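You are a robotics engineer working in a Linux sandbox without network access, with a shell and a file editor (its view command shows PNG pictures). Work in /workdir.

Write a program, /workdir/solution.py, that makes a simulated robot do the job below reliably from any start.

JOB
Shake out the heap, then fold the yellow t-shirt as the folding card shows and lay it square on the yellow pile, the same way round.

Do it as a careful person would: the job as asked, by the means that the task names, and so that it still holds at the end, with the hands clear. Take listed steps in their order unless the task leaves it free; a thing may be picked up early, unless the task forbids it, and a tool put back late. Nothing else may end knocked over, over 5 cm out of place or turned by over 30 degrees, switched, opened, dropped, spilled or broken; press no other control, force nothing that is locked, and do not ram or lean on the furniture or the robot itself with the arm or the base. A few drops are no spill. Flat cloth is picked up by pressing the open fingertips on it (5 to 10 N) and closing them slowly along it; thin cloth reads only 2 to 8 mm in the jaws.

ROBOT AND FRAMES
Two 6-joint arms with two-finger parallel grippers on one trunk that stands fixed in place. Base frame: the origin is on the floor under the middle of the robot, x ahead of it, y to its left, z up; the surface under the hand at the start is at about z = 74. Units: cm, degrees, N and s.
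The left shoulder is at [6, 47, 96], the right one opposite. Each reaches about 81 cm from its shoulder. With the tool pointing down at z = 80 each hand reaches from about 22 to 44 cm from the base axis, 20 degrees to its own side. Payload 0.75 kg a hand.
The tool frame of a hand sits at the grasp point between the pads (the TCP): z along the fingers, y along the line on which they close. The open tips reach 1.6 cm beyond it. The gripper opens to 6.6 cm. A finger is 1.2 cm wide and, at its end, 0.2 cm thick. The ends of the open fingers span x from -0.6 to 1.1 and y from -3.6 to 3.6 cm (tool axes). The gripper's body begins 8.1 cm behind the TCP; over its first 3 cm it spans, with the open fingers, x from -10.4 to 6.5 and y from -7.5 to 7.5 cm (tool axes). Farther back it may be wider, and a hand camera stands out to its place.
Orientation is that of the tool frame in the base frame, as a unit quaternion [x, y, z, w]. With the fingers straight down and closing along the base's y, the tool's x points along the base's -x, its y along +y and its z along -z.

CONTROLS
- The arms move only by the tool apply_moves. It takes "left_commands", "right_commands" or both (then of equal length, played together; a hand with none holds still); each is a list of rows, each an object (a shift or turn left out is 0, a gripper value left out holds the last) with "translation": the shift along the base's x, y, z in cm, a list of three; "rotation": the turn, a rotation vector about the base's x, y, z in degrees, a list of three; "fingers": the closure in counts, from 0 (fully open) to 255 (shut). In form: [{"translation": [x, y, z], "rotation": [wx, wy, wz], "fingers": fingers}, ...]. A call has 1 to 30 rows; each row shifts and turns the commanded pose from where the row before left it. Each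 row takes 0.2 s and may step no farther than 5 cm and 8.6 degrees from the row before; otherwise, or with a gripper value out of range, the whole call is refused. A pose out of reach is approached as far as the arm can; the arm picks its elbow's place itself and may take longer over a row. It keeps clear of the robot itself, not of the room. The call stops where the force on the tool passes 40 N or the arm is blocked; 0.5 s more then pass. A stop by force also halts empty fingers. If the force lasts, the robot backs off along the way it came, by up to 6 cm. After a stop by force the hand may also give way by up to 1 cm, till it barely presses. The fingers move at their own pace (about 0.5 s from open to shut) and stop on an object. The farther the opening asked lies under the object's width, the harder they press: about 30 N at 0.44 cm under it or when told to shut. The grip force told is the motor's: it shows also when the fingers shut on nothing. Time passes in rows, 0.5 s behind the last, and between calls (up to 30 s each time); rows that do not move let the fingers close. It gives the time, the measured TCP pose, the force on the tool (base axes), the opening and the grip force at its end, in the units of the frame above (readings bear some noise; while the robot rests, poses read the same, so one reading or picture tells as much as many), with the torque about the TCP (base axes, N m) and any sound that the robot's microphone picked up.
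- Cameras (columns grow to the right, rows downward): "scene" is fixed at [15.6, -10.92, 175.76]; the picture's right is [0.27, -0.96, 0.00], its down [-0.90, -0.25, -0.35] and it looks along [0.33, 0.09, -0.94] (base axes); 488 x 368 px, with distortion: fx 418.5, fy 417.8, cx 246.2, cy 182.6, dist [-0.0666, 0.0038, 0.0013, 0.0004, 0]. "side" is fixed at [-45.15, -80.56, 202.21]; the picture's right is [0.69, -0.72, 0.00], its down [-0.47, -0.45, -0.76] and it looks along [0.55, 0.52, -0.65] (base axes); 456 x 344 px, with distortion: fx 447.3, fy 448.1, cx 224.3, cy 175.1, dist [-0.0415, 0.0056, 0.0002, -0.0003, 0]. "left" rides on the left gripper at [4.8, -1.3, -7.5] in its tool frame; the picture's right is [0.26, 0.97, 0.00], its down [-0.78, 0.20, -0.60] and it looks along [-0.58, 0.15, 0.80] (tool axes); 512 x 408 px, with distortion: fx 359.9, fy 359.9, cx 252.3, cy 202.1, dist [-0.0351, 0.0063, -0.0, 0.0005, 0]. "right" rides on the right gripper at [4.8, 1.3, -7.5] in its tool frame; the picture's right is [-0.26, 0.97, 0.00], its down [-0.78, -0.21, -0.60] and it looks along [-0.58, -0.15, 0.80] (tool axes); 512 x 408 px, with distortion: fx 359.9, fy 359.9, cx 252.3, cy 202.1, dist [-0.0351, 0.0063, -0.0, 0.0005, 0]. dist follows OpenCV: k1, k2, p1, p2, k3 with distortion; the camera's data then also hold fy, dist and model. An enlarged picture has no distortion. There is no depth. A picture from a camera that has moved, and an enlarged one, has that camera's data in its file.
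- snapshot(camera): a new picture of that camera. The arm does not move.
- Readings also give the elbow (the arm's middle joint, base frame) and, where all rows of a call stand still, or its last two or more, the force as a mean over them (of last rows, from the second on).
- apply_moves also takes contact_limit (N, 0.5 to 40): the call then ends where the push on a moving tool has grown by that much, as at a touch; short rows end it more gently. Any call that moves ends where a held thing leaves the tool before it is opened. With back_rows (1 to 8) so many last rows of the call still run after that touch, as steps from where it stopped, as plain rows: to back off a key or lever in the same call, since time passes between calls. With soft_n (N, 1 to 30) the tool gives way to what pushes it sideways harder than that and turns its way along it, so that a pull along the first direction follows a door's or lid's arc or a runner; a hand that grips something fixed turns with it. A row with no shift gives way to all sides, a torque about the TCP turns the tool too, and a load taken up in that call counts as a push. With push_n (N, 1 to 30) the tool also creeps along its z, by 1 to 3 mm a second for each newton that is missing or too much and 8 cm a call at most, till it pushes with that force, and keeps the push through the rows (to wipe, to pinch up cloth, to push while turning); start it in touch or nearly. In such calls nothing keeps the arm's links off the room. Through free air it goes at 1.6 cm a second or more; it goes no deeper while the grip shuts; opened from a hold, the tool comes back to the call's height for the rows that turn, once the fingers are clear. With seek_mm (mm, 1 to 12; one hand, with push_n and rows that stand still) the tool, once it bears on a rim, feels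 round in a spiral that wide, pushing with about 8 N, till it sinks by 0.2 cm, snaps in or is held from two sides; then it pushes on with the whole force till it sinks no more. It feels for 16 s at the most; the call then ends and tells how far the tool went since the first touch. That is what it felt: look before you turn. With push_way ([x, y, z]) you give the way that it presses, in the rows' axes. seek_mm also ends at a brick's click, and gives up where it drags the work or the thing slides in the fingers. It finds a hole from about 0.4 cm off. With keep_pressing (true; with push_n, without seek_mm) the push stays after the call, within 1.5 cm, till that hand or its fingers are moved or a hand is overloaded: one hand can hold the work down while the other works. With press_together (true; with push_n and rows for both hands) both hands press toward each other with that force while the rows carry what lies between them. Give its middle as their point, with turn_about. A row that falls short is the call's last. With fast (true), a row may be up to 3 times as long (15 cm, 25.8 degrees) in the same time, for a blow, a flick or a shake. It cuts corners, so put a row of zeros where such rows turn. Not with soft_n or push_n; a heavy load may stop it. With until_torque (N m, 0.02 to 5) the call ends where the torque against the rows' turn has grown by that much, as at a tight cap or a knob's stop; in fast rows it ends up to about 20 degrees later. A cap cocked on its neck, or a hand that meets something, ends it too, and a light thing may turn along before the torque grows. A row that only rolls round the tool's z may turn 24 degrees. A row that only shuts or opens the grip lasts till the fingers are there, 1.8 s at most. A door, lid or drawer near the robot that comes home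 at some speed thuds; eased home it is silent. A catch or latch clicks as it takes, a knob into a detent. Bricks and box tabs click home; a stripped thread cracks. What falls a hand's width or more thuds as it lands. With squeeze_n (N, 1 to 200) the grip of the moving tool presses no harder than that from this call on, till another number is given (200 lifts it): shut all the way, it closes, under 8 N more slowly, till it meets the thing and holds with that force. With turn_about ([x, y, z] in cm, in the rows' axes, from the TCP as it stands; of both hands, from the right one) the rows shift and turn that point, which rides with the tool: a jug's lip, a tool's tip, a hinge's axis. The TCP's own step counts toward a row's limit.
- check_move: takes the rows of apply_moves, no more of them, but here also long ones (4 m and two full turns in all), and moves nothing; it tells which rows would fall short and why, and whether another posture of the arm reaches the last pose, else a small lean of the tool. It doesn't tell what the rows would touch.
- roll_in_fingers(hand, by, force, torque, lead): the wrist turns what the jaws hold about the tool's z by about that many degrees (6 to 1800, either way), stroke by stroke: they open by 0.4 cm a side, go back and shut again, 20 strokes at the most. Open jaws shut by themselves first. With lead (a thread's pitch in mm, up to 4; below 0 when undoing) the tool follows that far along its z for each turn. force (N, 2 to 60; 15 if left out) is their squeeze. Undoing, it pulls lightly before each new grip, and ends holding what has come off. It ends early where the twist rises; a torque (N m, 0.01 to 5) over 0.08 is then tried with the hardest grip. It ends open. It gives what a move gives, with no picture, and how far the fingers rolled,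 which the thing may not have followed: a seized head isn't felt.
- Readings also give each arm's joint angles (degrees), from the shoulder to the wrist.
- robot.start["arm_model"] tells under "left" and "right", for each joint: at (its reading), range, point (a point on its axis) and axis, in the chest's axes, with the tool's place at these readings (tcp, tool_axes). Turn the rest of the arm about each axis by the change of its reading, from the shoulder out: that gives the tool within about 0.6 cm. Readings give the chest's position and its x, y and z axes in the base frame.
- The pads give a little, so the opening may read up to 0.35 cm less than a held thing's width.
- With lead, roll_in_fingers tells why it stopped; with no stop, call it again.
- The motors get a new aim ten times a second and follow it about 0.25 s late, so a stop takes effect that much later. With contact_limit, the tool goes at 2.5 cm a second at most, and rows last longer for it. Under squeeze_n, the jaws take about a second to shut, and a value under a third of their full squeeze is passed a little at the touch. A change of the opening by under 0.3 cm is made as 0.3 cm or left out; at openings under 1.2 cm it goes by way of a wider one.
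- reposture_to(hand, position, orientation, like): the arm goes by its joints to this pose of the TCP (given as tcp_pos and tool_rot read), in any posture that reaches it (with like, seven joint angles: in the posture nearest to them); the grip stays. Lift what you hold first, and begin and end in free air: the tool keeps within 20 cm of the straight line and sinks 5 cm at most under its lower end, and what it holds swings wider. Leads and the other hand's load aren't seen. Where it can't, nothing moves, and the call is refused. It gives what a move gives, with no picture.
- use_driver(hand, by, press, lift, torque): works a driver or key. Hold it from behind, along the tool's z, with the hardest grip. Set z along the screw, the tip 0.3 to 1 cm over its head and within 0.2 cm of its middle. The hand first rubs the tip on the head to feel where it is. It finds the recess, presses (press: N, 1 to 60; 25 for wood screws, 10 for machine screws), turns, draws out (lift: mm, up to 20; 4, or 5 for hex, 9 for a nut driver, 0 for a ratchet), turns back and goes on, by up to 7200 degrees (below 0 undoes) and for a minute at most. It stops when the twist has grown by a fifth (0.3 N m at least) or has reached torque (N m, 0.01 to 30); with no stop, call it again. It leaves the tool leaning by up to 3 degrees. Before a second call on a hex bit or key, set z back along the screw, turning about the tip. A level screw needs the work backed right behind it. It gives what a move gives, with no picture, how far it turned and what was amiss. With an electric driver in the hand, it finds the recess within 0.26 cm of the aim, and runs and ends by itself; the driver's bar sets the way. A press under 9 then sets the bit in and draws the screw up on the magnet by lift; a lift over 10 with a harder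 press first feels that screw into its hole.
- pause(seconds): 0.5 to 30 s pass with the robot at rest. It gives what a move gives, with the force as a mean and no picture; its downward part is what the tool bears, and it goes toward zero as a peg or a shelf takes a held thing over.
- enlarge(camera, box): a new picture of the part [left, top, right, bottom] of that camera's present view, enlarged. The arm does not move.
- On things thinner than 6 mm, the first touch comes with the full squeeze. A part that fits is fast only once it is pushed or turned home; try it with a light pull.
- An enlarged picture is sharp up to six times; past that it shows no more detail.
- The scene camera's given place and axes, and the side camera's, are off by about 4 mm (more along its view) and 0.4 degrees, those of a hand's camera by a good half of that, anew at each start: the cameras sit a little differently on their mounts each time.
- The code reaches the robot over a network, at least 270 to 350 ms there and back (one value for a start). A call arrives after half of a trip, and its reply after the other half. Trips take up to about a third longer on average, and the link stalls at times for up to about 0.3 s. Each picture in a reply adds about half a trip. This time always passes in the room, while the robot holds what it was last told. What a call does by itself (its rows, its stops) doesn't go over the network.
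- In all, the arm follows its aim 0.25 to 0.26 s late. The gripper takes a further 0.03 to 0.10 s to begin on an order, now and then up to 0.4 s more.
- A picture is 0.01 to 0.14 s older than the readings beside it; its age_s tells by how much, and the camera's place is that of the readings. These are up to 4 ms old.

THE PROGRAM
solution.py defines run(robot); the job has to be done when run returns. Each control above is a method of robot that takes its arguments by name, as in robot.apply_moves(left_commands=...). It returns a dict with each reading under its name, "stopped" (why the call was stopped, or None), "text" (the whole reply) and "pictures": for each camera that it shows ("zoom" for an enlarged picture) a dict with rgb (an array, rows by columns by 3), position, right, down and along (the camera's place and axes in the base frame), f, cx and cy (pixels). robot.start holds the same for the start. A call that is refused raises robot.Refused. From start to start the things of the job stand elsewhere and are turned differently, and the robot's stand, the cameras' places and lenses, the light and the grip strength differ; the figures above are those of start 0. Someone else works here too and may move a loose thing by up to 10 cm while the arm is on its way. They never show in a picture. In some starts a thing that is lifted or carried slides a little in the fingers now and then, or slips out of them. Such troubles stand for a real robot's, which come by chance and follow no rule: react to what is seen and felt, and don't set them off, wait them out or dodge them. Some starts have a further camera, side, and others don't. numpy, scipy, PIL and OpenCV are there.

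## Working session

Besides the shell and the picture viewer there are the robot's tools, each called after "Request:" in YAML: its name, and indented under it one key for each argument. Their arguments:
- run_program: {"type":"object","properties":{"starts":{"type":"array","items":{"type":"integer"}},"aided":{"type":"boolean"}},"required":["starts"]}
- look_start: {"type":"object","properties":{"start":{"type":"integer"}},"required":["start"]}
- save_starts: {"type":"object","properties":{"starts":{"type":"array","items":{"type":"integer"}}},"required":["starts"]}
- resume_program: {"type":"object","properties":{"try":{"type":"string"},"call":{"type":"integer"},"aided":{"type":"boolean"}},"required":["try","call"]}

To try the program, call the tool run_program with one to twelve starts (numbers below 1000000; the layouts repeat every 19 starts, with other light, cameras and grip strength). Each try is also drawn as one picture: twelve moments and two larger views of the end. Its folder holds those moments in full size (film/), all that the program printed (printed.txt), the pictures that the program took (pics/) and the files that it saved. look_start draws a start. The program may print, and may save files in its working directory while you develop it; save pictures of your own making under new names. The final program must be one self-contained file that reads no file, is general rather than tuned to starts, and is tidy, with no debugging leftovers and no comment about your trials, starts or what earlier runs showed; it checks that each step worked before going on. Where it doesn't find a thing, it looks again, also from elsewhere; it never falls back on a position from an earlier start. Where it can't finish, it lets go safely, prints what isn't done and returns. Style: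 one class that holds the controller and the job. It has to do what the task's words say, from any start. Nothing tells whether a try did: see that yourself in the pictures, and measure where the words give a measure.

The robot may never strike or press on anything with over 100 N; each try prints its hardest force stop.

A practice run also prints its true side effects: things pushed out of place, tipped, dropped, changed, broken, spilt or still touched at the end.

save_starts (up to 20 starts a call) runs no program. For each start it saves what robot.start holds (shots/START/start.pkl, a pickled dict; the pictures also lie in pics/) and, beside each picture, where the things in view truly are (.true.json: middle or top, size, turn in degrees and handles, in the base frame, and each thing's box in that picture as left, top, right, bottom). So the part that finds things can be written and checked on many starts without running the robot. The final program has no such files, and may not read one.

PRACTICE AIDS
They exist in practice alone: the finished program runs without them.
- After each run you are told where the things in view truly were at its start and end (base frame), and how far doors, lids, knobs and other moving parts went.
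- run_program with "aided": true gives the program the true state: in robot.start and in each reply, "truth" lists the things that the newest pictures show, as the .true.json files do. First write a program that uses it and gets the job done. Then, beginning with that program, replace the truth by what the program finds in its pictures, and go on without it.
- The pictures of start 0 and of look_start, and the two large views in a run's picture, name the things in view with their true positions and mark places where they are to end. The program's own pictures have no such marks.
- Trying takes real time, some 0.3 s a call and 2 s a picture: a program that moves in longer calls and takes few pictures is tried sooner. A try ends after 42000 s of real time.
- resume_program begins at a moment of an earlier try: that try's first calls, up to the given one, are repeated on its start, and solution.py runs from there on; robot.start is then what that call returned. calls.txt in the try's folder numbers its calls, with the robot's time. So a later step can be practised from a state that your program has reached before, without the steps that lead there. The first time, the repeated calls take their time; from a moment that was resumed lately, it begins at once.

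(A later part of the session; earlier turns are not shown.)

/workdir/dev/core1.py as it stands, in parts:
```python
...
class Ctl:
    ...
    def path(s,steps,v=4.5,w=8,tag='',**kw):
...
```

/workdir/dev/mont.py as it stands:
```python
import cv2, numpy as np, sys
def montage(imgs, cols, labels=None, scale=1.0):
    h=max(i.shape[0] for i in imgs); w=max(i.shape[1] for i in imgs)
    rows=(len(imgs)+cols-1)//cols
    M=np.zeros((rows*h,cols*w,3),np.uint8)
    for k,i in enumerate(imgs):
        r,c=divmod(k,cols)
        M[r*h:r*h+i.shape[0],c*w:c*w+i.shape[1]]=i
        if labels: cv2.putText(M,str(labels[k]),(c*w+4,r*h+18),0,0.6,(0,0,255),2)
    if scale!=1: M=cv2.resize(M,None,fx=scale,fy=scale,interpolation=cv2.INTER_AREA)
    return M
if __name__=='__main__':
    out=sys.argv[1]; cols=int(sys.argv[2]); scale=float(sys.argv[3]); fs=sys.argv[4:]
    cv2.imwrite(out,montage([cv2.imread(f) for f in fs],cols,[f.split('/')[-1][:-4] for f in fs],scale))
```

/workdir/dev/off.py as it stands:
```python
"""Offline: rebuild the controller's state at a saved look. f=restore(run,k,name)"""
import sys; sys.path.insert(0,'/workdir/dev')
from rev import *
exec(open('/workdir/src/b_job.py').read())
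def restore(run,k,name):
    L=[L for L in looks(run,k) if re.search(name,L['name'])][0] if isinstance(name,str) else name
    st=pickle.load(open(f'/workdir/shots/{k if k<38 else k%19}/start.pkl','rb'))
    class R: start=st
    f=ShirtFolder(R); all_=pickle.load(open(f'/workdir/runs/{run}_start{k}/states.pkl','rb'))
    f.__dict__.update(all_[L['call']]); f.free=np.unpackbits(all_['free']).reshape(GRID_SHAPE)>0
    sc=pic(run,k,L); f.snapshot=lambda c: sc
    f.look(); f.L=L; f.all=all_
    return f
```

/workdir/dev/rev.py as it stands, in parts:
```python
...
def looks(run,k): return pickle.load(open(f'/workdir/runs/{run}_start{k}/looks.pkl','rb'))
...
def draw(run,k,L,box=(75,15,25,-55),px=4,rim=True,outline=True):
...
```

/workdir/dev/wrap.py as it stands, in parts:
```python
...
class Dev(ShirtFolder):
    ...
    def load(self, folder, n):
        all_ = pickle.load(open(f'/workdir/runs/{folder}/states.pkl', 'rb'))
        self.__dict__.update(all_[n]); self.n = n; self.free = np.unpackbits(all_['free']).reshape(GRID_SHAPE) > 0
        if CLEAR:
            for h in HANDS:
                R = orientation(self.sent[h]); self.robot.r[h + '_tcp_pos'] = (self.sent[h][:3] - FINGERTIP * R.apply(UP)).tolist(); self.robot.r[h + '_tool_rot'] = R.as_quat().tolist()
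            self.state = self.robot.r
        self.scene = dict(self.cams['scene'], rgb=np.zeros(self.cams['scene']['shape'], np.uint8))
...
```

```bash
cd /workdir; cat dev/wrap.py; cat dev/v3.py; cat tmp/sl.py
```

```text
# ================================================================ development only
import re, copy, os, time, pickle, traceback, functools
class TimeUp(Exception): pass
LOG = open('log.txt', 'w', buffering=1)
def say(*a): print(*a, file=LOG)
CLEAR = 'mock' in os.getcwd()
_expect = expect
def expect(condition, complaint):
    if not condition: say('!! EXPECT', complaint)
    if not (SOFT and any(w in complaint for w in SOFT)): _expect(condition, complaint)
def r1(v): return np.round(np.asarray(v, float), 1).tolist()

class Dev(ShirtFolder):
    def __init__(self, robot):
        self.t0, self.n, self.nv, self.phase, self.T, self.looks = time.time(), 0, 0, 'start', None, []
        self.states, self.memo = {}, {}
        self.cams = {c: dict({k: v for k, v in p.items() if k != 'rgb'}, shape=p['rgb'].shape) for c, p in robot.start['pictures'].items() if c in ('scene', 'side')}
        robot.start['pictures'].setdefault('scene', dict(position=[15, -11, 176]))
        super().__init__(robot)
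    def call(self, control, **kw):
        if time.time() - self.t0 > WALL: raise TimeUp()
        r = super().call(control, **kw); self.n += 1
        if control not in ('snapshot', 'enlarge') and self.phase != 'calibrate':
            n = len(kw.get('left_commands') or kw.get('right_commands') or [])
            say(f"[{self.n}] {self.phase} {n}r{' push' if 'push_n' in kw else ''} wall {time.time()-self.t0:.0f} t {r['time_s']}", r['stopped'] or '', ' | '.join(l for l in r['text'].splitlines() if l.strip() and not re.match(r'(time_s|left_|right_|chest)', l))[:300] if not r['stopped'] else '')
            if CLEAR and len(self.held) == 2: say('      clear', round(clearance(*(bulk(h, self.reading(h)) for h in HANDS)), 1))
            for h in HANDS:
                if h + '_commands' in kw:
                    say('    ', h[0], r1(self.where(h)), 'err', r1((self.reading(h) - self.sent[h])[:3]), 'F', r[h + '_contact_force'], 'w', r[h + '_gripper_width'], 'q', np.round(r[h + '_joint angles']).astype(int).tolist())
        for t in r.get('truth') or []:
            if t['name'] == 'yellow t-shirt': self.T = t
        if r.get('truth'): self.truth = r['truth']
        self.keep()
        return r
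    KEEP = ('errors', 'aim', 'sent', 'held', 'edge', 'right_limit', 'frame', 'pile', 'pile_was', 'pile_top', 'cams', 'T', 'memo')
    def keep(self):
        self.states[self.n] = copy.deepcopy({k: getattr(self, k, None) for k in self.KEEP})
        if self.free is not None: self.states['free'] = np.packbits(self.free)
        pickle.dump(self.states, open('states.pkl', 'wb'))
    def load(self, folder, n):
        all_ = pickle.load(open(f'/workdir/runs/{folder}/states.pkl', 'rb'))
        self.__dict__.update(all_[n]); self.n = n; self.free = np.unpackbits(all_['free']).reshape(GRID_SHAPE) > 0
        if CLEAR:
            for h in HANDS:
                R = orientation(self.sent[h]); self.robot.r[h + '_tcp_pos'] = (self.sent[h][:3] - FINGERTIP * R.apply(UP)).tolist(); self.robot.r[h + '_tool_rot'] = R.as_quat().tolist()
            self.state = self.robot.r
        self.scene = dict(self.cams['scene'], rgb=np.zeros(self.cams['scene']['shape'], np.uint8))
    def hand_pic(self, tag, hand):
        cv2.imwrite(f'z_{tag}_{hand}.png', self.snapshot(hand)['rgb'][:, :, ::-1])
    def look(self):
        super().look()
        self.nv += 1; self.lookname = f'v{self.nv:02d}_{self.phase}'
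        if self.T: say('  look', self.lookname, self.n, 'T', self.T['own_corners'], 'neck', self.T['neck'], 'open', self.T['lies_open'], 'top', self.T['top_z'], 'pile', None if self.pile is None else r1(self.pile))
        else: say('  look', self.lookname, self.n, 'pile', None if self.pile is None else r1(self.pile))
        self.looks.append(dict(name=self.lookname, call=self.n, T=self.T, truth=getattr(self, 'truth', None), rim=self.rim.astype(np.float32), frame=None if self.frame is None else self.frame.copy(), pile=self.pile, held={h: self.where(h) for h in self.held}, grips=[],
                               pic={k: v for k, v in self.scene.items() if k != 'rgb'}))
        cv2.imwrite(self.lookname + '.png', self.scene['rgb'][:, :, ::-1])
        self.dump(); self.keep()
    def dump(self): pickle.dump(self.looks, open('looks.pkl', 'wb'))
    def lies_ready(self):
        ok = super().lies_ready(); self.looks[-1]['frame'] = self.misfit[1].copy(); self.dump()
        say('  ready', ok, 'area', int(self.shirt.sum() / 25), 'purple', int((self.view.purple & self.shirt).sum() / 25), 'misfit', r1(self.misfit[0]), r1(self.misfit[1]))
        return ok
    def side_line(self, side):
        e = super().side_line(side); say('  line', side, r1(e[0]), r1(e[1]), {h: r1(local(self.where(h), self.frame)) for h in self.held}); return e
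    def ends(self):
        e = super().ends(); say('  ends', r1(e), 'sides', r1([self.side_at(s, e[0] + 3, e[1] - 4) for s in (-1, 1)])); return e
    def note(self, tag):
        p = np.mean([self.where(h)[:3] for h in self.held], 0)
        if tag == 'down': say('  down gap', r1(self.gap())); self.look()
        else:
            say('  at', tag, {h: r1(np.r_[local(self.where(h), self.pile), self.where(h)[2]]) for h in HANDS}, [self.width(h) for h in HANDS])
            self.closeup(f'{tag}{self.n}', p[:2] if tag == 'hang' else self.pile, 22, p[2] - 10 if tag == 'hang' else PILE_TOP, ('scene', 'side'))
    def draw_strip(self, needed):
        h = super().draw_strip(needed); say('  needed', r1(needed), 'height', r1(h)); return h
    def pinch(self, grips, *a):
        say('  pinch', {h: r1(g.pose) for h, g in grips.items()}, [r1(g.opening) for g in grips.values()]); self.looks[-1]['grips'] += [(g.pose + g.opening / 2 * g.sweep, g.opening) for g in grips.values()]; self.dump()
        super().pinch(grips, *a)
        say('  widths', [self.width(h) for h in grips], {h: r1(self.where(h)[:2] - g.pose[:2]) for h, g in grips.items()}, 'gap', r1(self.gap()))
    def calibrate(self):
        super().calibrate(); say('  errors', r1(np.degrees(self.errors[:10])), r1(self.errors[10:13]), r1(np.degrees(self.errors[13:])), 'edge', self.edge, 'right', self.right_limit)
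    def pusher(self, *a):
        p = super().pusher(*a)
        if p: say('  push', r1(a), p[0], r1(p[1][0]))
        return p
    def closeup(self, tag, centre, half=20, z=TABLE, cams=('scene',)):
        for cam in cams:
            if cam not in self.cams: continue
            ref = self.cams[cam]
            uv = project(ref, [at(np.asarray(centre)[:2] + (i * half, j * half), z) for i, j in ((1, 0), (-1, 0), (0, 1), (0, -1))]); H, W = ref['shape'][:2]
            lo = np.clip(uv.min(0), 0, [W - 8, H - 8]); hi = np.clip(uv.max(0), lo + 8, [W, H])
            p = self.call('enlarge', camera=cam, box=[int(lo[0]), int(lo[1]), int(hi[0]), int(hi[1])])['pictures']['zoom']
            cv2.imwrite(f'z_{tag}_{cam}.png', p['rgb'][:, :, ::-1]); pickle.dump({k: v for k, v in p.items() if k != 'rgb'}, open(f'z_{tag}_{cam}.pkl', 'wb'))

def phase(name):
    inner = getattr(Dev, name)
    @functools.wraps(inner)
    def wrapped(self, *a, **k):
        outer, self.phase = self.phase, name
        say('==', name, 'call', self.n, 'wall', round(time.time() - self.t0), 't', self.state['time_s'])
        try:
            result = inner(self, *a, **k)
            if name in AFTER: AFTER[name](self)
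            return result
        finally: self.phase = outer
    setattr(Dev, name, wrapped)
def shirt_closeup(tag, half): return lambda s: s.closeup(f'{tag}{s.n}', GRID[s.shirt].mean(0), half, cams=('scene',))
def pile_closeup(tag): return lambda s: (s.closeup(f'{tag}{s.n}', s.pile, 20, PILE_TOP, ('scene', 'side')), s.look(), say('  TRUTH', [{k: t[k] for k in t if k != 'box'} for t in getattr(s, 'truth', None) or [] if 'yellow' in t['name']]))
AFTER = {'lay_face_down': shirt_closeup('near', 28), 'fold_far_side': shirt_closeup('far', 28), 'fold_hem': shirt_closeup('hem', 20), 'stack': pile_closeup('stack')}
_match = match
def match(view, outline, ways, guess):
    f = _match(view, outline, ways, guess); say('  match', r1(guess), '->', r1(f)); return f
for _n in ('survey', 'calibrate', 'take_loose_corner', 'hang_and_trail', 'hang_and_drape', 'spread_out', 'turn_over', 'lay_face_down', 'fold_far_side', 'make_room', 'fold_hem', 'fetch_pile', 'stack', 'return_pile', 'give_up_grip'):
    phase(_n)

def run(robot):
    start = int(os.getcwd().split('start')[-1]) if 'start' in os.getcwd() else 0
    d = Dev(robot); var = variant(start); d.__dict__.update(var); say('variant', var)
    try: main(d)
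    except TimeUp: say('!! TIME UP')
    except RuntimeError as e: say('!! FAILED', e)
    except Exception: say('!! ' + traceback.format_exc())
    say('== end', 'call', d.n, 'wall', round(time.time() - d.t0), 't', d.state['time_s'])

WALL = 6600
SOFT = ('did not fold',)
STARTS = [12, 1, 2, 3, 5, 6, 8, 9, 11, 16, 17, 26]
def variant(start):
    i = STARTS.index(start) if start in STARTS else 0
    return [dict(), dict(SWEEPS=False, INSIDE=(1.5, 0.9), OPENINGS=(5.0, 3.4), TAUT=41.7)][i % 2]
def main(d):
    for attempt in range(3):
        try:
            if not attempt: d.survey()
            d.shake_out(); d.lay_face_down(); d.fold_far_side(); d.make_room(); d.fold_hem(); d.fetch_pile(); d.stack(); d.return_pile()
            break
        except RuntimeError as e:
            say('!! AGAIN', e)
            if time.time() - d.t0 > 3400: return d.look()
            d.give_up_grip()
    pile_closeup('end')(d)
import sys; sys.path.insert(0,'/workdir/dev')
from off import *
import time
SLEEVE=traced(np.vstack([HALF_OUTLINE[1:7],(17,-13)]),1.0)
SLEEVE=SLEEVE[:np.flatnonzero((SLEEVE==(17,-13)).all(1))[0]+1][3:]
def find_sleeves(shirt):
    depth=depth_in(shirt); tips=GRID[border(shirt)][::3]; found=[]
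    angles=np.arange(0,360,4.0)
    for side in (1,-1):
        shapes=np.array([(SLEEVE-SLEEVE_TIP)*(side,1)@axes(a) for a in angles])
        misfit=np.minimum(abs(sample(depth,tips[:,None,None]+shapes)),2.5).mean(-1)
        inside=np.array([(-8*side,1)@axes(a) for a in angles])
        misfit+= sample(depth,tips[:,None]+inside)<2
        i,j=np.unravel_index(misfit.argmin(),misfit.shape)
        found.append((misfit[i,j],side,tips[i],angles[j]))
    return sorted(found,key=lambda s:s[0])
if __name__=='__main__':
    rows=[]
    for d in sorted(glob.glob('/workdir/runs/0*')):
        run,k=os.path.basename(d).split('_start')
        if not os.path.exists(d+'/looks.pkl') or int(run)<12: continue
        for L in looks(run,k):
            if not L.get('T') or 'rim' not in L: continue
            if run=='039' and 'turn_over' in L['name'] and L['held']: continue
            class R: start=pickle.load(open('/workdir/shots/0/start.pkl','rb'))
            f=ShirtFolder(R); sc=pic(run,k,L); f.snapshot=lambda c: sc; f.pile=L['pile']; f.held={'left'}; f.look()
            if f.shirt.sum()<2500: continue
            t=time.time()
            for m,side,tip,a in find_sleeves(f.shirt):
                e=norm(np.array(L['T']['own_corners'])[2:,:2]-tip).min()
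                rows.append((run,k,L['name'],m,side,tip,a,e))
    pickle.dump(rows,open('/workdir/tmp/sl.pkl','wb')); print(len(rows),time.time()-t)
```

```bash
cd /workdir; cat dev/rev.py; cat dev/off.py; ls runs/039_start1 | head -80
```

```text
"""Review helpers: python dev/rev.py RUN pattern [starts...] -> tmp/a.png"""
import sys,pickle,glob,os,re; sys.path.insert(0,'/workdir/dev')
from mont import montage
exec(open('/workdir/src/a_base.py').read())
def looks(run,k): return pickle.load(open(f'/workdir/runs/{run}_start{k}/looks.pkl','rb'))
def starts(run): return sorted(int(p.split('start')[-1]) for p in glob.glob(f'/workdir/runs/{run}_start*'))
def pic(run,k,L): return dict(L['pic'],rgb=cv2.imread(f"/workdir/runs/{run}_start{k}/{L['name']}.png")[:,:,::-1].copy())
def zpic(path): return dict(pickle.load(open(path[:-4]+'.pkl','rb')),rgb=cv2.imread(path)[:,:,::-1].copy())
def ortho(p,box,px=5,z=TABLE+.4):
    x1,x0,y1,y0=box; X,Y=np.meshgrid(np.arange(x1,x0,-1/px),np.arange(y1,y0,-1/px),indexing='ij')
    uv=project(p,np.dstack([X,Y,np.full(X.shape,z)])).astype(np.float32)
    return cv2.remap(p['rgb'],uv[...,0],uv[...,1],cv2.INTER_CUBIC)[:,:,::-1].copy(),lambda q:np.round((np.array([y1,x1])-np.asarray(q,float)[...,1::-1])*px).astype(np.int32)
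def draw(run,k,L,box=(75,15,25,-55),px=4,rim=True,outline=True):
    o,c=ortho(pic(run,k,L),box,px)
    if rim:
        for q in c(L['rim'])[::2]:
            if 0<=q[0]<o.shape[1] and 0<=q[1]<o.shape[0]: o[q[1],q[0]]=(255,0,0)
    if outline and L['frame'] is not None and re.search('lay_face|fold|turn_over',L['name']):
        lo=-10.1 if re.search('fold|turn',L['name']) else -99; hi=10.1 if re.search('far|hem',L['name']) else 99
        cv2.polylines(o,[c(place(np.clip(OUTLINE,(lo,-99),(hi,99)),L['frame']))],True,(0,255,0),1)
    if L['T']:
        for p,col in zip(L['T']['own_corners'],[(0,160,0),(0,90,0),(255,255,0),(0,120,255)]): cv2.circle(o,tuple(c(p).tolist()),4,col,1)
    for g,op in L['grips']: cv2.line(o,*(tuple(c(g[:2]+s*op/2*heading(g[5]+90)).tolist()) for s in(1,-1)),(0,0,255),2)
    for g in L['held'].values(): cv2.drawMarker(o,tuple(c(g).tolist()),(255,255,255),cv2.MARKER_CROSS,8)
    return o
if __name__=='__main__':
    run,pat=sys.argv[1:3]; ks=[int(a) for a in sys.argv[3:]] or starts(run); ims=[];lab=[]
    for k in ks:
        for L in looks(run,k):
            if re.search(pat,L['name']): ims.append(draw(run,k,L,px=float(os.environ.get('PX',4)))); lab.append(f"{k} {L['name'][:3]} {L['name'][4:][-9:]}")
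    cv2.imwrite('/workdir/tmp/a.png',montage(ims,int(os.environ.get('COLS',6)),lab,1)); print(len(ims))
"""Offline: rebuild the controller's state at a saved look. f=restore(run,k,name)"""
import sys; sys.path.insert(0,'/workdir/dev')
from rev import *
exec(open('/workdir/src/b_job.py').read())
def restore(run,k,name):
    L=[L for L in looks(run,k) if re.search(name,L['name'])][0] if isinstance(name,str) else name
    st=pickle.load(open(f'/workdir/shots/{k if k<38 else k%19}/start.pkl','rb'))
    class R: start=st
    f=ShirtFolder(R); all_=pickle.load(open(f'/workdir/runs/{run}_start{k}/states.pkl','rb'))
    f.__dict__.update(all_[L['call']]); f.free=np.unpackbits(all_['free']).reshape(GRID_SHAPE)>0
    sc=pic(run,k,L); f.snapshot=lambda c: sc
    f.look(); f.L=L; f.all=all_
    return f
calls.txt
film
film.png
log.txt
looks.pkl
pics
printed.txt
solution.py
states.pkl
v01_survey.png
v02_take_loose_corner.png
v03_hang_and_trail.png
v04_hang_and_drape.png
v05_spread_out.png
v06_turn_over.png
v07_turn_over.png
v08_turn_over.png
v09_turn_over.png
v10_turn_over.png
v11_turn_over.png
v12_turn_over.png
v13_turn_over.png
v14_turn_over.png
v15_turn_over.png
v16_turn_over.png
v17_turn_over.png
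v18_turn_over.png
v19_turn_over.png
v20_turn_over.png
v21_turn_over.png
v22_start.png
```

```bash
cd /workdir; cat > tmp/a.py <<'E'
import sys; sys.path.insert(0,'/workdir/dev')
from rev import *
ims=[];lab=[]
for k in [1,3,8,5,2]:
    Ls=[L for L in looks('039',k) if re.search('spread|turn_over',L['name']) and not L['held']][:5]
    for L in Ls: ims.append(draw('039',k,L,box=(72,17,16,-52),px=4.6,rim=False,outline=False)); lab.append(f"{k} {L['name'][:3]}")
    while len(ims)%5: ims.append(ims[-1]*0); lab.append('')
cv2.imwrite('/workdir/tmp/a.png',montage(ims,5,lab,1))
E
python tmp/a.py
```

```text
(no output)
```

View /workdir/tmp/a.png

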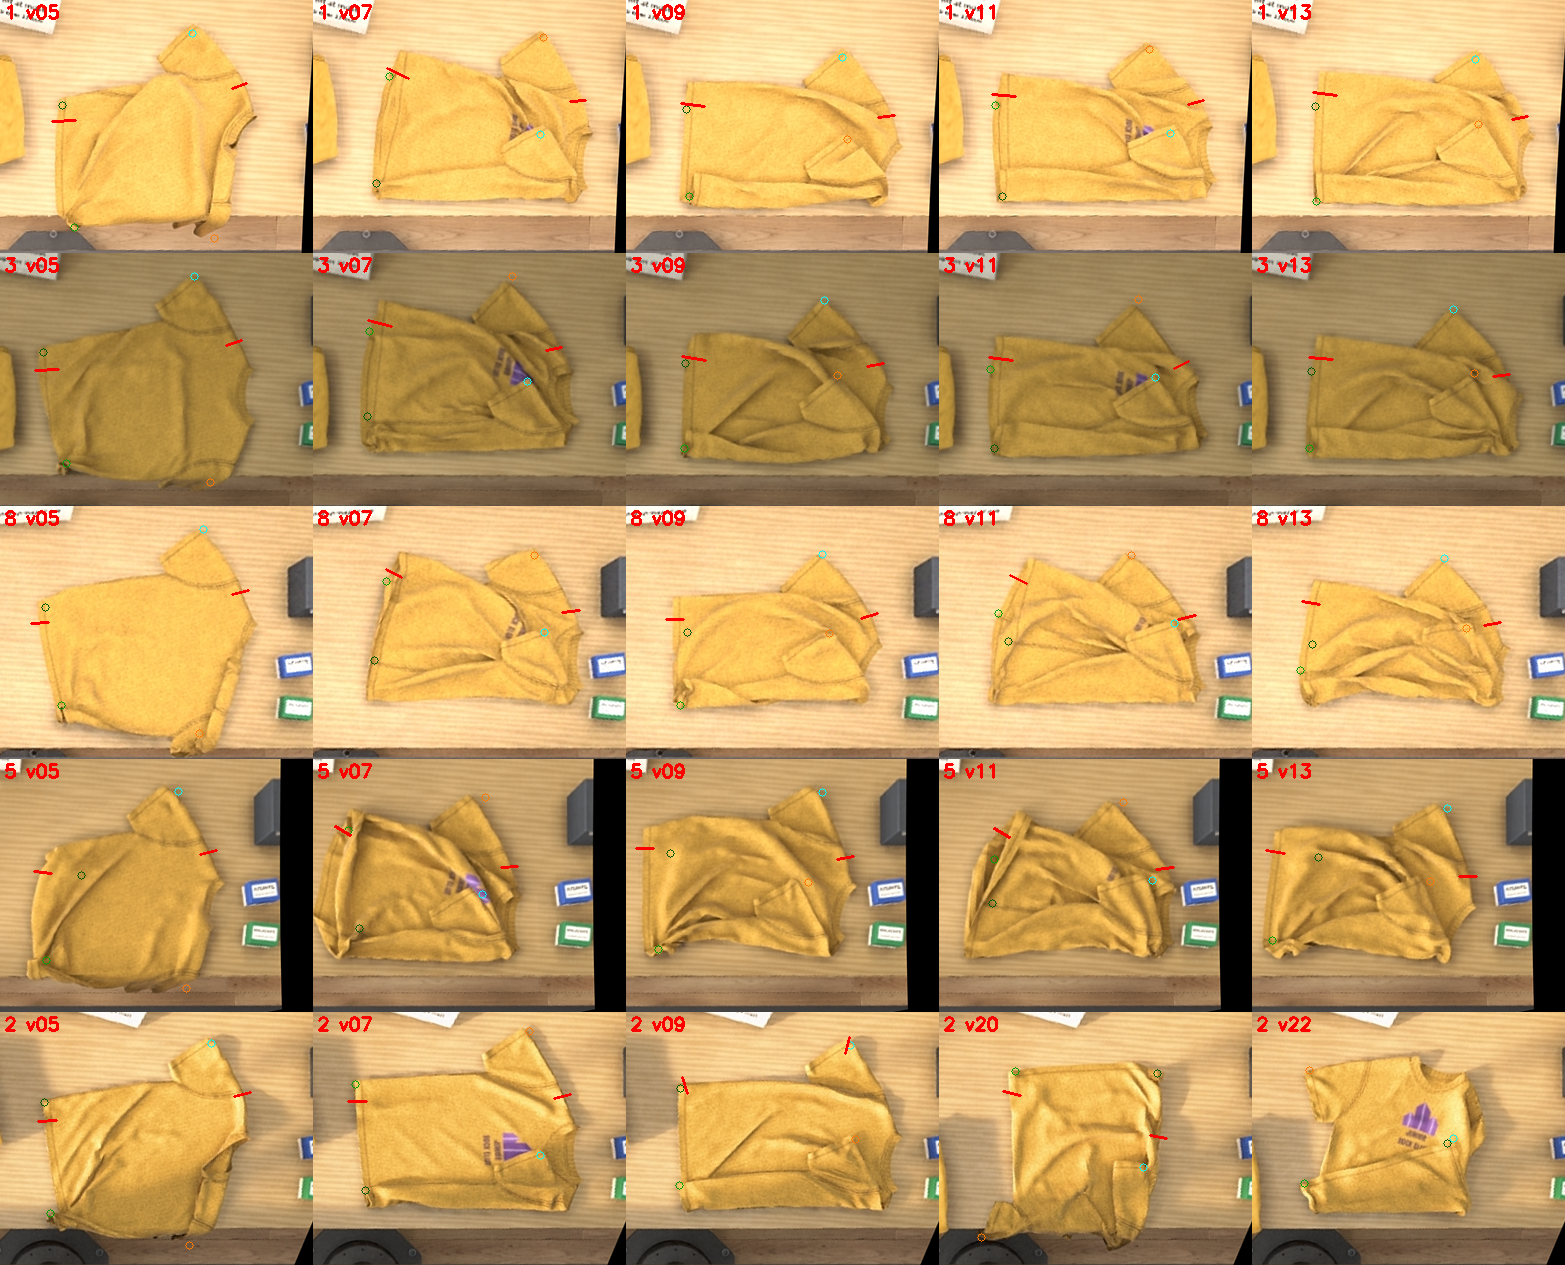

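```bash
cd /workdir; for k in 1 3 8 5 2 12 6 9 11 16 17; do echo "--- $k"; awk '/== turn_over/{f=1} /== fold_far|== give_up/{f=0} f' runs/039_start$k/log.txt | grep -E 'widths|down gap|ready' | cut -c1-120 | head -12; done
cat > tmp/a.py <<'E'
import sys; sys.path.insert(0,'/workdir/dev')
from rev import *
ims=[];lab=[]
for k in [12,6,9,11,16,17]:
    Ls=[L for L in looks('039',k) if re.search('spread|turn_over',L['name']) and not L['held']][:2]
    for L in Ls: ims.append(draw('039',k,L,box=(72,17,16,-52),px=5.5,rim=False,outline=False)); lab.append(f"{k} {L['name'][:3]}")
cv2.imwrite('/workdir/tmp/a.png',montage(ims,4,lab,1))
E
python tmp/a.py
```

```text
--- 1
  widths [0.23, 0.23] {'left': [0.3, -0.3], 'right': [0.0, -0.5]} gap 38.9
  down gap 42.8
  ready False area 1358 purple 0 misfit [0.7, 1.4, 2.8, 3.4, 4.1] [36.8, -31.8, -102.3]
  widths [0.29, 0.23] {'left': [0.5, -0.1], 'right': [0.2, -0.3]} gap 39.8
  down gap 42.2
  ready False area 1249 purple 0 misfit [0.3, 1.0, 1.4, 1.8, 9.2] [35.1, -30.8, -94.7]
  widths [0.32, 0.42] {'left': [0.3, -0.2], 'right': [-0.1, 0.0]} gap 41.9
  down gap 42.6
  ready False area 1271 purple 1 misfit [0.5, 1.2, 1.8, 1.9, 2.2] [37.2, -30.9, -91.6]
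  widths [0.2, 0.2] {'left': [0.3, -0.1], 'right': [0.1, 0.0]} gap 41.5
  down gap 42.7
  ready False area 1286 purple 0 misfit [0.3, 0.8, 1.6, 1.8, 2.1] [36.7, -31.9, -94.9]
--- 3
  widths [0.27, 0.41] {'left': [0.1, -0.2], 'right': [0.2, -0.3]} gap 41.2
  down gap 43.0
  ready False area 1360 purple 9 misfit [0.8, 2.5, 3.3, 3.6, 4.3] [38.7, -28.9, -99.9]
  widths [0.17, 0.24] {'left': [0.7, 0.0], 'right': [0.1, -0.3]} gap 38.6
  down gap 43.0
  ready False area 1207 purple 0 misfit [1.1, 3.0, 4.2, 6.4, 10.9] [33.8, -30.2, -97.8]
  widths [0.2, 0.2] {'left': [0.1, 0.1], 'right': [0.3, -0.8]} gap 40.4
  down gap 43.4
  ready False area 1154 purple 2 misfit [1.0, 3.4, 9.6, 11.6, 13.1] [33.2, -29.0, -97.0]
  widths [0.2, 0.31] {'left': [0.4, -0.0], 'right': [0.1, -0.2]} gap 39.5
  down gap 43.4
  ready False area 1146 purple 0 misfit [0.9, 3.3, 8.8, 11.5, 13.3] [32.4, -30.2, -98.6]
--- 8
  widths [0.16, 0.2] {'left': [0.4, 0.0], 'right': [0.2, -0.6]} gap 41.0
  down gap 42.1
  ready False area 1258 purple 0 misfit [1.4, 3.7, 4.7, 8.2, 12.5] [35.7, -31.1, -106.7]
  widths [0.4, 0.2] {'left': [0.8, -0.2], 'right': [0.1, -0.1]} gap 35.9
  down gap 40.8
  ready False area 1086 purple 0 misfit [0.4, 2.4, 3.1, 4.7, 5.4] [36.6, -29.3, -87.8]
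  widths [0.27, 0.22] {'left': [0.5, -0.1], 'right': [0.1, 0.0]} gap 38.4
  down gap 42.4
  ready False area 1198 purple 0 misfit [1.3, 3.0, 4.4, 5.3, 6.2] [37.8, -30.1, -98.4]
  widths [0.22, 0.31] {'left': [0.7, 0.0], 'right': [-0.1, -0.2]} gap 34.5
  down gap 39.8
  ready False area 1047 purple 0 misfit [1.9, 9.8, 12.7, 13.0, 14.1] [33.4, -27.6, -100.2]
--- 5
  widths [0.32, 0.2] {'left': [0.3, -0.2], 'right': [-0.2, -0.2]} gap 32.6
  down gap 36.7
  ready False area 1261 purple 10 misfit [1.5, 3.1, 3.4, 3.9, 4.8] [39.0, -16.7, -99.1]
  widths [0.4, 0.28] {'left': [0.3, -0.7], 'right': [-0.2, 0.2]} gap 32.6
  down gap 37.0
  ready False area 1283 purple 0 misfit [0.5, 1.6, 1.9, 2.3, 4.2] [41.7, -22.2, -91.7]
  widths [0.16, 0.28] {'left': [0.2, -0.2], 'right': [-0.2, -0.0]} gap 39.8
  down gap 41.7
  ready False area 1166 purple 0 misfit [1.5, 3.3, 4.3, 4.9, 5.6] [38.3, -25.5, -95.9]
  widths [0.32, 0.28] {'left': [0.5, -0.4], 'right': [-0.2, 0.0]} gap 32.5
  down gap 36.8
  ready False area 1181 purple 0 misfit [0.3, 1.9, 2.3, 4.4, 5.9] [37.0, -21.8, -97.3]
--- 2
  widths [0.22, 0.22] {'left': [0.3, -0.3], 'right': [0.3, -0.6]} gap 39.4
  down gap 42.4
  ready False area 1433 purple 18 misfit [0.3, 0.6, 0.8, 0.9, 1.7] [42.3, -29.0, -86.9]
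  widths [0.2, 0.31] {'left': [0.6, 0.1], 'right': [0.2, -0.7]} gap 41.8
  down gap 42.7
  ready True area 1357 purple 0 misfit [0.3, 0.5, 0.7, 0.9, 1.3] [39.9, -30.6, -90.1]
  widths [0.22, 0.31] {'left': [0.7, 0.2], 'right': [-0.2, 0.3]} gap 29.7
  down gap 32.9
  ready False area 1105 purple 26 misfit [2.0, 9.1, 11.4, 12.1, 13.9] [44.5, -34.3, -89.6]
--- 12
  widths [0.27, 0.4] {'left': [0.3, -0.0], 'right': [0.1, -0.2]} gap 39.6
  down gap 42.0
  ready True area 1341 purple 4 misfit [0.4, 0.8, 0.9, 1.2, 1.9] [40.9, -21.1, -87.4]
--- 6
  widths [0.31, 0.24] {'left': [0.5, -0.4], 'right': [-0.3, 0.1]} gap 40.7
  down gap 42.5
  ready True area 1344 purple 0 misfit [0.2, 0.6, 0.8, 1.3, 2.2] [38.6, -29.2, -90.2]
--- 9
  widths [0.24, 0.22] {'left': [0.3, -0.4], 'right': [0.1, -0.3]} gap 40.5
  down gap 42.2
  ready True area 1353 purple 4 misfit [0.3, 0.6, 0.9, 1.1, 1.9] [41.6, -34.6, -90.3]
--- 11
  widths [0.24, 0.44] {'left': [0.1, -0.5], 'right': [0.2, -0.4]} gap 39.6
  down gap 42.5
  ready True area 1345 purple 3 misfit [0.2, 0.4, 0.6, 1.0, 1.9] [40.5, -30.9, -86.9]
  widths [0.31, 0.2] {'left': [1.0, -0.1], 'right': [-0.2, 0.2]} gap 31.0
  down gap 37.4
  ready False area 1189 purple 0 misfit [1.0, 6.1, 8.2, 9.2, 10.1] [45.7, -33.6, -83.8]
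--- 16
  widths [0.32, 0.22] {'left': [0.3, -0.0], 'right': [0.0, -0.1]} gap 42.2
  down gap 42.3
  ready True area 1397 purple 3 misfit [0.2, 0.8, 1.0, 1.2, 2.0] [41.0, -26.2, -86.9]
--- 17
  widths [0.32, 0.4] {'left': [0.2, -0.4], 'right': [0.2, -0.2]} gap 39.5
  down gap 42.3
  ready True area 1349 purple 0 misfit [0.2, 0.5, 0.7, 0.9, 1.8] [39.4, -29.1, -91.4]
```

View /workdir/tmp/a.png

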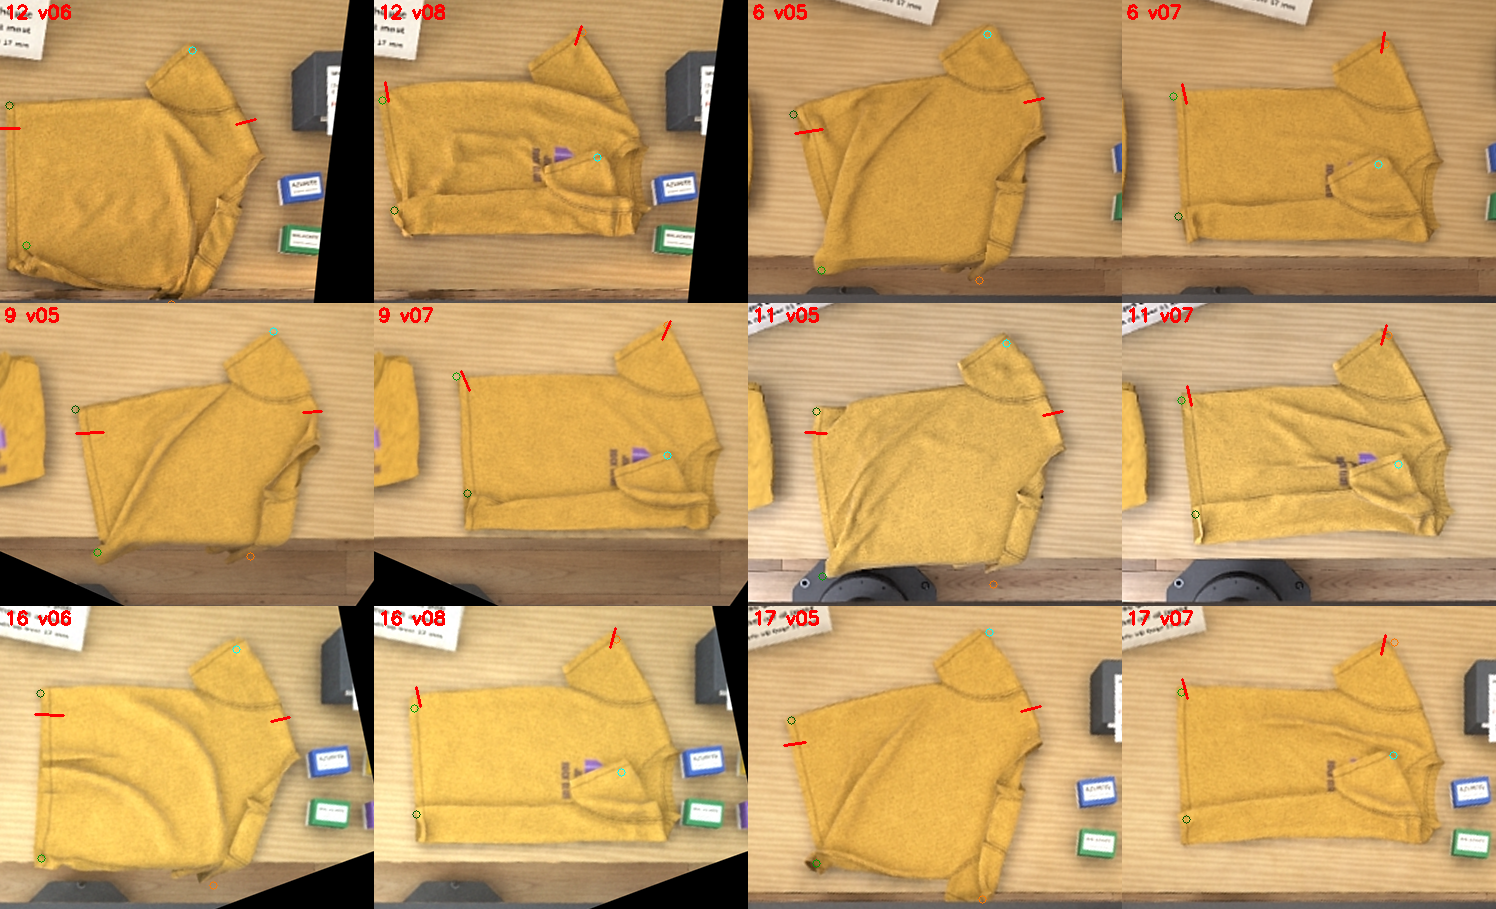

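```bash
cd /workdir; for k in 2 12 6 9 11 16 17; do echo "--- $k"; awk '/== fold_far/{f=1} /== make_room|== give_up/{f=0} f' runs/039_start$k/log.txt | grep -E 'pinch|widths|line' | cut -c1-190 | head -12; done; awk '/== fold_far/{f=1} /== make_room|== give_up/{f=0} f' runs/039_start6/log.txt | head -14 | cut -c1-200; cat dev/pinches.py | head -30
```

```text
--- 2
  line -1 [10.6, 10.0] 0.6 {}
  pinch {'left': [54.4, 2.8, 74.0, 6.8, -33.4, -73.4], 'right': [63.2, -31.7, 74.0, 4.0, 17.5, 77.0]} [3.6, 3.6]
  widths [0.22, 0.17] {'left': [0.6, 0.3], 'right': [0.5, -0.1]} gap 35.9
  line 1 [11.2, 11.3] 0.8 {'right': [0.2, 1.7], 'left': [4.8, -34.2]}
  line 1 [9.9, 10.7] 0.6 {}
--- 12
  line -1 [9.8, 11.3] 0.4 {}
  pinch {'left': [53.6, 13.4, 74.0, -1.1, -12.3, -81.2], 'right': [63.9, -20.5, 74.0, 10.8, 32.3, 71.6]} [3.6, 3.6]
  widths [0.21, 0.21] {'left': [0.5, 0.1], 'right': [0.4, -0.1]} gap 35.6
  line 1 [10.5, 9.9] 1.9 {'right': [-2.6, 1.2], 'left': [6.5, -34.6]}
  line 1 [10.8, 9.3] 0.6 {}
--- 6
  line -1 [10.1, 10.0] 0.4 {}
  pinch {'left': [53.2, 4.4, 74.0, 1.6, -24.1, -79.1], 'right': [62.6, -31.0, 74.0, 2.2, 13.8, 80.8]} [3.6, 3.6]
  widths [0.2, 0.0] {'left': [0.7, 0.0], 'right': [0.1, -0.0]} gap 36.6
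  pinch {'right': [62.2, -31.1, 74.0, 1.7, 15.9, 83.8]} [4.0]
  widths [0.0] {'right': [0.5, 0.0]} gap 36.6
  pinch {'right': [63.2, -30.7, 74.0, 4.2, 19.6, 77.9]} [4.4]
  widths [0.2] {'right': [0.3, -0.0]} gap 36.5
  line 1 [10.1, 11.3] 0.4 {'right': [-1.8, 1.8], 'left': [5.5, -34.4]}
  line 1 [10.3, 10.4] 0.2 {}
--- 9
  line -1 [10.6, 10.4] 0.4 {}
  pinch {'left': [56.2, -1.2, 74.0, 13.8, -44.0, -68.8], 'right': [65.4, -36.3, 74.0, 11.3, 25.6, 66.2]} [3.6, 3.6]
  widths [0.0, 0.22] {'left': [1.0, 0.5], 'right': [0.2, -0.1]} gap 36.8
  pinch {'left': [56.2, -1.4, 74.0, 15.2, -41.4, -65.9]} [4.0]
  widths [0.07] {'left': [0.9, 0.6]} gap 36.7
  pinch {'left': [55.6, -2.0, 74.0, 14.7, -41.6, -66.6]} [4.4]
  widths [0.29] {'left': [0.6, 0.1]} gap 35.8
  line 1 [7.6, 10.3] 0.6 {'right': [0.7, 1.8], 'left': [5.2, -33.7]}
  line 1 [8.4, 10.2] 0.6 {}
--- 11
  line -1 [10.3, 9.1] 1.3 {}
  pinch {'left': [53.4, 3.4, 74.0, 3.6, -27.9, -76.6], 'right': [64.5, -31.0, 74.0, 6.0, 21.2, 74.3]} [3.6, 3.6]
  widths [0.31, 0.0] {'left': [0.3, 0.1], 'right': [0.4, -0.1]} gap 36.4
  pinch {'right': [63.5, -31.4, 74.0, 3.8, 21.7, 80.2]} [4.0]
  widths [0.0] {'right': [0.0, -0.0]} gap 36.3
  pinch {'right': [61.4, -31.4, 74.0, 0.1, 12.0, 89.7]} [4.4]
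  widths [0.31] {'right': [0.1, -0.1]} gap 35.7
  line 1 [10.1, 12.1] 0.5 {'right': [4.7, 2.2], 'left': [5.3, -33.8]}
  line 1 [10.5, 12.0] 0.2 {}
--- 16
  line -1 [10.3, 11.5] 0.3 {}
  pinch {'left': [53.8, 7.6, 74.0, 1.3, -18.2, -76.5], 'right': [64.6, -26.9, 74.0, 7.3, 27.0, 74.9]} [3.6, 3.6]
  widths [0.25, 0.22] {'left': [0.7, 0.1], 'right': [0.6, 0.1]} gap 36.1
  line 1 [10.4, 9.7] 0.6 {'left': [5.4, -33.4], 'right': [-3.2, 2.3]}
  line 1 [10.1, 9.4] 0.5 {}
--- 17
  line -1 [10.3, 9.4] 0.8 {}
  pinch {'left': [55.2, 4.2, 74.0, 5.9, -33.6, -75.0], 'right': [63.2, -31.2, 74.0, 3.3, 19.7, 80.5]} [3.6, 3.6]
  widths [0.29, 0.18] {'left': [0.7, 0.2], 'right': [-0.0, -0.1]} gap 36.5
  line 1 [8.3, 12.0] 0.4 {'left': [4.7, -34.3], 'right': [1.2, 1.9]}
  line 1 [8.9, 11.3] 0.6 {}
== fold_far_side call 82 wall 2528 t 169.9
  line -1 [10.1, 10.0] 0.4 {}
  pinch {'left': [53.2, 4.4, 74.0, 1.6, -24.1, -79.1], 'right': [62.6, -31.0, 74.0, 2.2, 13.8, 80.8]} [3.6, 3.6]
[83] fold_far_side 12r wall 2531 t 174.7  left joints allow a turn about the tool's z of: [120.0, -230.0] | right joints allow a turn about the tool's z of: [250.0, -90.0]
     l [54.3, 5.6, 76.1, 0.3, -25.0, -78.9] err [-0.7, 0.8, 0.0] F [-2.5, 1.9, -0.1] w 3.57 q [34, 60, 0, 50, 23, 57, -55]
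     r [63.4, -31.9, 76.2, 3.1, 15.1, 80.2] err [-0.9, -0.5, 0.1] F [-0.1, 0.3, 1.4] w 3.57 q [10, 58, 0, 51, 18, 65, -77]
[84] fold_far_side 10r push wall 2592 t 178.1  left joints allow a turn about the tool's z of: [120.0, -230.0] | right joints allow a turn about the tool's z of: [250.0, -90.0]
     l [53.9, 4.4, 74.3, 1.0, -25.6, -78.5] err [0.5, 0.9, -0.4] F [1.2, -0.6, 8.0] w 0.2 q [36, 62, 0, 50, 24, 54, -55]
     r [62.7, -31.1, 74.6, 2.1, 15.1, 80.3] err [-0.2, -0.7, 0.0] F [5.9, 1.1, 7.8] w 0.0 q [11, 59, 0, 52, 18, 64, -77]
  widths [0.2, 0.0] {'left': [0.7, 0.0], 'right': [0.1, -0.0]} gap 36.6
[85] fold_far_side 6r wall 2659 t 181.2  right joints allow a turn about the tool's z of: [250.0, -100.0]
     r [61.0, -31.7, 81.1, -1.7, 14.1, 80.8] err [-1.7, 0.0, -2.2] F [-0.3, 0.3, -1.4] w 3.2 q [10, 52, 0, 52, 16, 74, -75]
[86] fold_far_side 9r wall 2715 t 183.9  right joints allow a turn about the tool's z of: [170.0, -170.0]
     r [19.4, -65.7, 103.8, 0.1, 1.5, -53.2] err [-0.6, 0.2, -0.2] F [-0.4, -0.2, -0.6] w 3.2 q [-54, -24, 0, 115, 3, 90, -1]
import re,sys,glob
run=sys.argv[1]
for d in sorted(glob.glob(f'/workdir/runs/{run}_start*'),key=lambda p:int(p.split('start')[-1])):
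    L=open(d+'/log.txt').read().split('\n'); out=[]
    for i,l in enumerate(L):
        m=re.match(r'\[(\d+)\] (\w+) \d+r push',l)
        if m:
            ws=[(x.split()[0],float(re.search(r' w ([\d.]+)',x).group(1)),float(re.search(r'F \[.*?, .*?, (.*?)\]',x).group(1))) for x in L[i+1:i+3] if re.match(r'\s+[lr] \[',x)]
            if all(w<2 for _,w,_ in ws): out.append(m.group(2).replace('fold_','').replace('lay_face_down','lay').replace('take_loose_corner','c').replace('start','s')[:5]+':'+'/'.join(f'{h}{w}' for h,w,f in ws))
    print(d.split('start')[-1],' '.join(out))
```

```bash
cd /workdir; ls runs | sed 's/_start.*//' | sort | uniq -c | awk '$1>3' | tr '\n' ' '; echo; for r in 039; do python dev/pinches.py $r | cut -c1-330; done
```

```text
      6 004       6 006      12 008      12 010      12 012      12 013      12 039 
1 c:r0.4 s:l0.26 s:r0.32 turn_:l0.23/r0.23 turn_:l0.29/r0.23 turn_:l0.32/r0.42 turn_:l0.2/r0.2 turn_:l0.26/r0.23 turn_:l0.21/r0.24 turn_:l0.26/r0.24 turn_:l0.23/r0.23
2 c:r0.59 s:l0.31 s:r0.31 turn_:l0.22/r0.22 turn_:l0.2/r0.31 far_s:l0.22/r0.17 hem:l0.42/r0.45 c:r0.84 s:l0.34 s:r0.25 s:l0.76 s:r0.17 turn_:l0.22/r0.31
3 c:r0.48 s:l0.2 s:r0.37 turn_:l0.27/r0.41 turn_:l0.17/r0.24 turn_:l0.2/r0.2 turn_:l0.2/r0.31 turn_:l0.27/r0.24 turn_:l0.34/r0.48 turn_:l0.31/r0.24 turn_:l0.2/r0.51
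5 c:r0.52 s:l0.36 s:r0.32 turn_:l0.32/r0.2 turn_:l0.4/r0.28 turn_:l0.16/r0.28 turn_:l0.32/r0.28 turn_:l0.16/r0.24 turn_:l0.2/r0.24 turn_:l0.16/r0.2 turn_:l0.12/r0.4 turn_:l0.4
6 c:r0.71 s:l0.61 s:r0.41 turn_:l0.31/r0.24 far_s:l0.2/r0.0 far_s:r0.0 far_s:r0.2 hem:l0.24/r0.31 hem:l0.54 stack:l0.82/r0.78
8 c:r0.58 s:l0.23 s:r0.32 turn_:l0.16/r0.2 turn_:l0.4/r0.2 turn_:l0.27/r0.22 turn_:l0.22/r0.31 turn_:l0.27/r0.32 turn_:l0.22/r0.34
9 c:r0.6 s:l0.31 s:r0.31 turn_:l0.24/r0.22 far_s:l0.0/r0.22 far_s:l0.07 far_s:l0.29 hem:l0.5/r0.43 stack:l0.36/r0.36 stack:l0.36/r0.0
11 c:r0.65 s:l0.41 s:r0.34 turn_:l0.24/r0.44 far_s:l0.31/r0.0 far_s:r0.0 far_s:r0.31 hem:l0.54/r0.44 c:r0.75 s:l0.24 s:r0.2 s:l0.51 s:r0.41 turn_:l0.31/r0.2
12 c:l0.49 c:r0.43 s:l0.29 s:r0.29 turn_:l0.27/r0.4 far_s:l0.21/r0.21 hem:l0.46/r0.38 c:r0.24 s:l0.39 s:r0.38
16 c:l0.75 c:r0.46 s:l0.51 s:r0.3 turn_:l0.32/r0.22 far_s:l0.25/r0.22 hem:l0.48/r0.45 stack:l0.82/r0.76
17 c:r0.5 s:l0.29 s:r0.43 turn_:l0.32/r0.4 far_s:l0.29/r0.18 hem:l0.36/r0.36 stack:l0.76/r0.79
26 c:l0.53 c:r0.46 s:l0.37 s:r0.46 c:l0.32 c:r0.62 s:l0.57 s:r0.25
```

```bash
cd /workdir; cat > tmp/a.py <<'E'
import pickle,numpy as np,collections
rows=pickle.load(open('tmp/sl.pkl','rb'))
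best={}
for r in rows:
    k=r[:3]
    if k not in best or r[3]<best[k][3]: best[k]=r
for ph in ('survey','take_loose','hang_and_trail','drape','spread','turn_over'):
    R=[r for r in best.values() if ph in r[2]]
    print(ph,len(R),' '.join(f"{r[3]:.2f}{'+' if r[4]>0 else '-'}{'' if r[7]<3 else '*'}" for r in sorted(R,key=lambda r:r[3]))[:900])
E
python tmp/a.py; grep -h "== .*call" runs/039_start16/log.txt
```

```text
survey 36 0.68+* 0.68+* 0.69+* 0.69+* 0.69+* 0.70-* 0.70+* 0.70+* 0.70+* 0.70+* 0.71+* 0.71+* 0.74+* 0.74+* 0.74-* 0.74-* 0.74-* 0.75-* 0.77-* 0.78+* 0.78+* 0.78+* 0.79+* 0.79+* 0.79+* 0.79+* 0.79-* 0.83+* 0.83+* 0.83+* 0.84-* 0.84+* 0.84+* 0.84+* 0.85+* 0.87+*
take_loose 46 0.53-* 0.53-* 0.54+* 0.56+* 0.63+ 0.63+* 0.68+* 0.68+* 0.68+* 0.69+* 0.69+* 0.69+* 0.69+* 0.70-* 0.70+* 0.70+* 0.70+* 0.72+* 0.74-* 0.74-* 0.74-* 0.74-* 0.75+* 0.75+* 0.76+* 0.76+* 0.76+* 0.76+* 0.76+* 0.77-* 0.79+* 0.79+* 0.79+* 0.80-* 0.80-* 0.80-* 0.80+* 0.82+* 0.82+* 0.82+* 0.82+* 0.82+* 0.82+* 0.86-* 0.94- 1.09-*
hang_and_trail 63 0.51+ 0.52-* 0.55+* 0.56-* 0.57-* 0.60-* 0.61-* 0.62+* 0.62+* 0.63-* 0.64+ 0.65-* 0.65- 0.65-* 0.67+* 0.67-* 0.68+* 0.70-* 0.70+* 0.70- 0.70+* 0.71+* 0.72-* 0.73+* 0.74-* 0.75+* 0.75-* 0.76-* 0.77+* 0.77+* 0.77+* 0.78+* 0.78-* 0.79-* 0.79+* 0.79-* 0.80+* 0.80-* 0.80-* 0.81+* 0.82+* 0.82+* 0.82- 0.83-* 0.84-* 0.84-* 0.85+* 0.85+* 0.86-* 0.86-* 0.87+* 0.87-* 0.88-* 0.88+* 0.89+* 0.89- 0.89+* 0.90-* 0.90-* 0.90+* 0.91-* 0.92+* 0.98-*
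drape 63 0.16+ 0.19- 0.19+ 0.21+ 0.21- 0.22+* 0.22+ 0.22+* 0.22+ 0.23+ 0.23+ 0.24+ 0.24+ 0.25- 0.26+ 0.26+* 0.26+ 0.26+ 0.26+ 0.26+ 0.26+ 0.27+ 0.27+ 0.28+ 0.28+ 0.28+ 0.28+ 0.28+ 0.28+ 0.29+ 0.29+ 0.29+ 0.29+ 0.30+ 0.30+ 0.30+ 0.30+ 0.31+* 0.31+ 0.31+ 0.32+ 0.32+ 0.33+ 0.33+ 0.35+ 0.35+ 0.36+ 0.38+ 0.39+ 0.40+ 0.40+* 0.42+ 0.49+ 0.50-* 0.55+ 0.61+* 0.63-* 0.65-* 0.69-* 0.72- 0.77+* 0.85+* 0.88+*
spread 15 0.26+ 0.29+ 0.29+ 0.30+ 0.32+ 0.35+* 0.36+ 0.37+ 0.37+ 0.44+ 0.47+ 0.56- 0.59+* 0.65+ 0.67+*
turn_over 40 0.25+ 0.25+ 0.26+ 0.26+ 0.27+ 0.28+ 0.30+ 0.30+ 0.31+ 0.32+ 0.32+ 0.33+ 0.34+ 0.35+ 0.36+ 0.38+ 0.42+* 0.43+* 0.45+ 0.48+* 0.49+ 0.50+* 0.52+* 0.52+* 0.54+* 0.55+ 0.56+* 0.56-* 0.56+* 0.56+* 0.56+ 0.57+* 0.58-* 0.58+* 0.58+* 0.60-* 0.60-* 0.62+* 0.64+* 0.66-*
== survey call 0 wall 0 t 0.0
== calibrate call 2 wall 3 t 2.0
== take_loose_corner call 48 wall 66 t 62.5
== hang_and_trail call 57 wall 609 t 90.5
== hang_and_drape call 63 wall 1187 t 113.2
== spread_out call 71 wall 1908 t 140.0
== lay_face_down call 78 wall 2333 t 160.8
== turn_over call 78 wall 2333 t 160.8
== fold_far_side call 88 wall 2625 t 183.3
== make_room call 97 wall 2830 t 201.8
== fold_hem call 97 wall 2830 t 201.8
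== fetch_pile call 106 wall 3153 t 222.5
== stack call 114 wall 3173 t 240.7
== return_pile call 131 wall 3989 t 271.7
== end call 142 wall 4135 t 294.2
```

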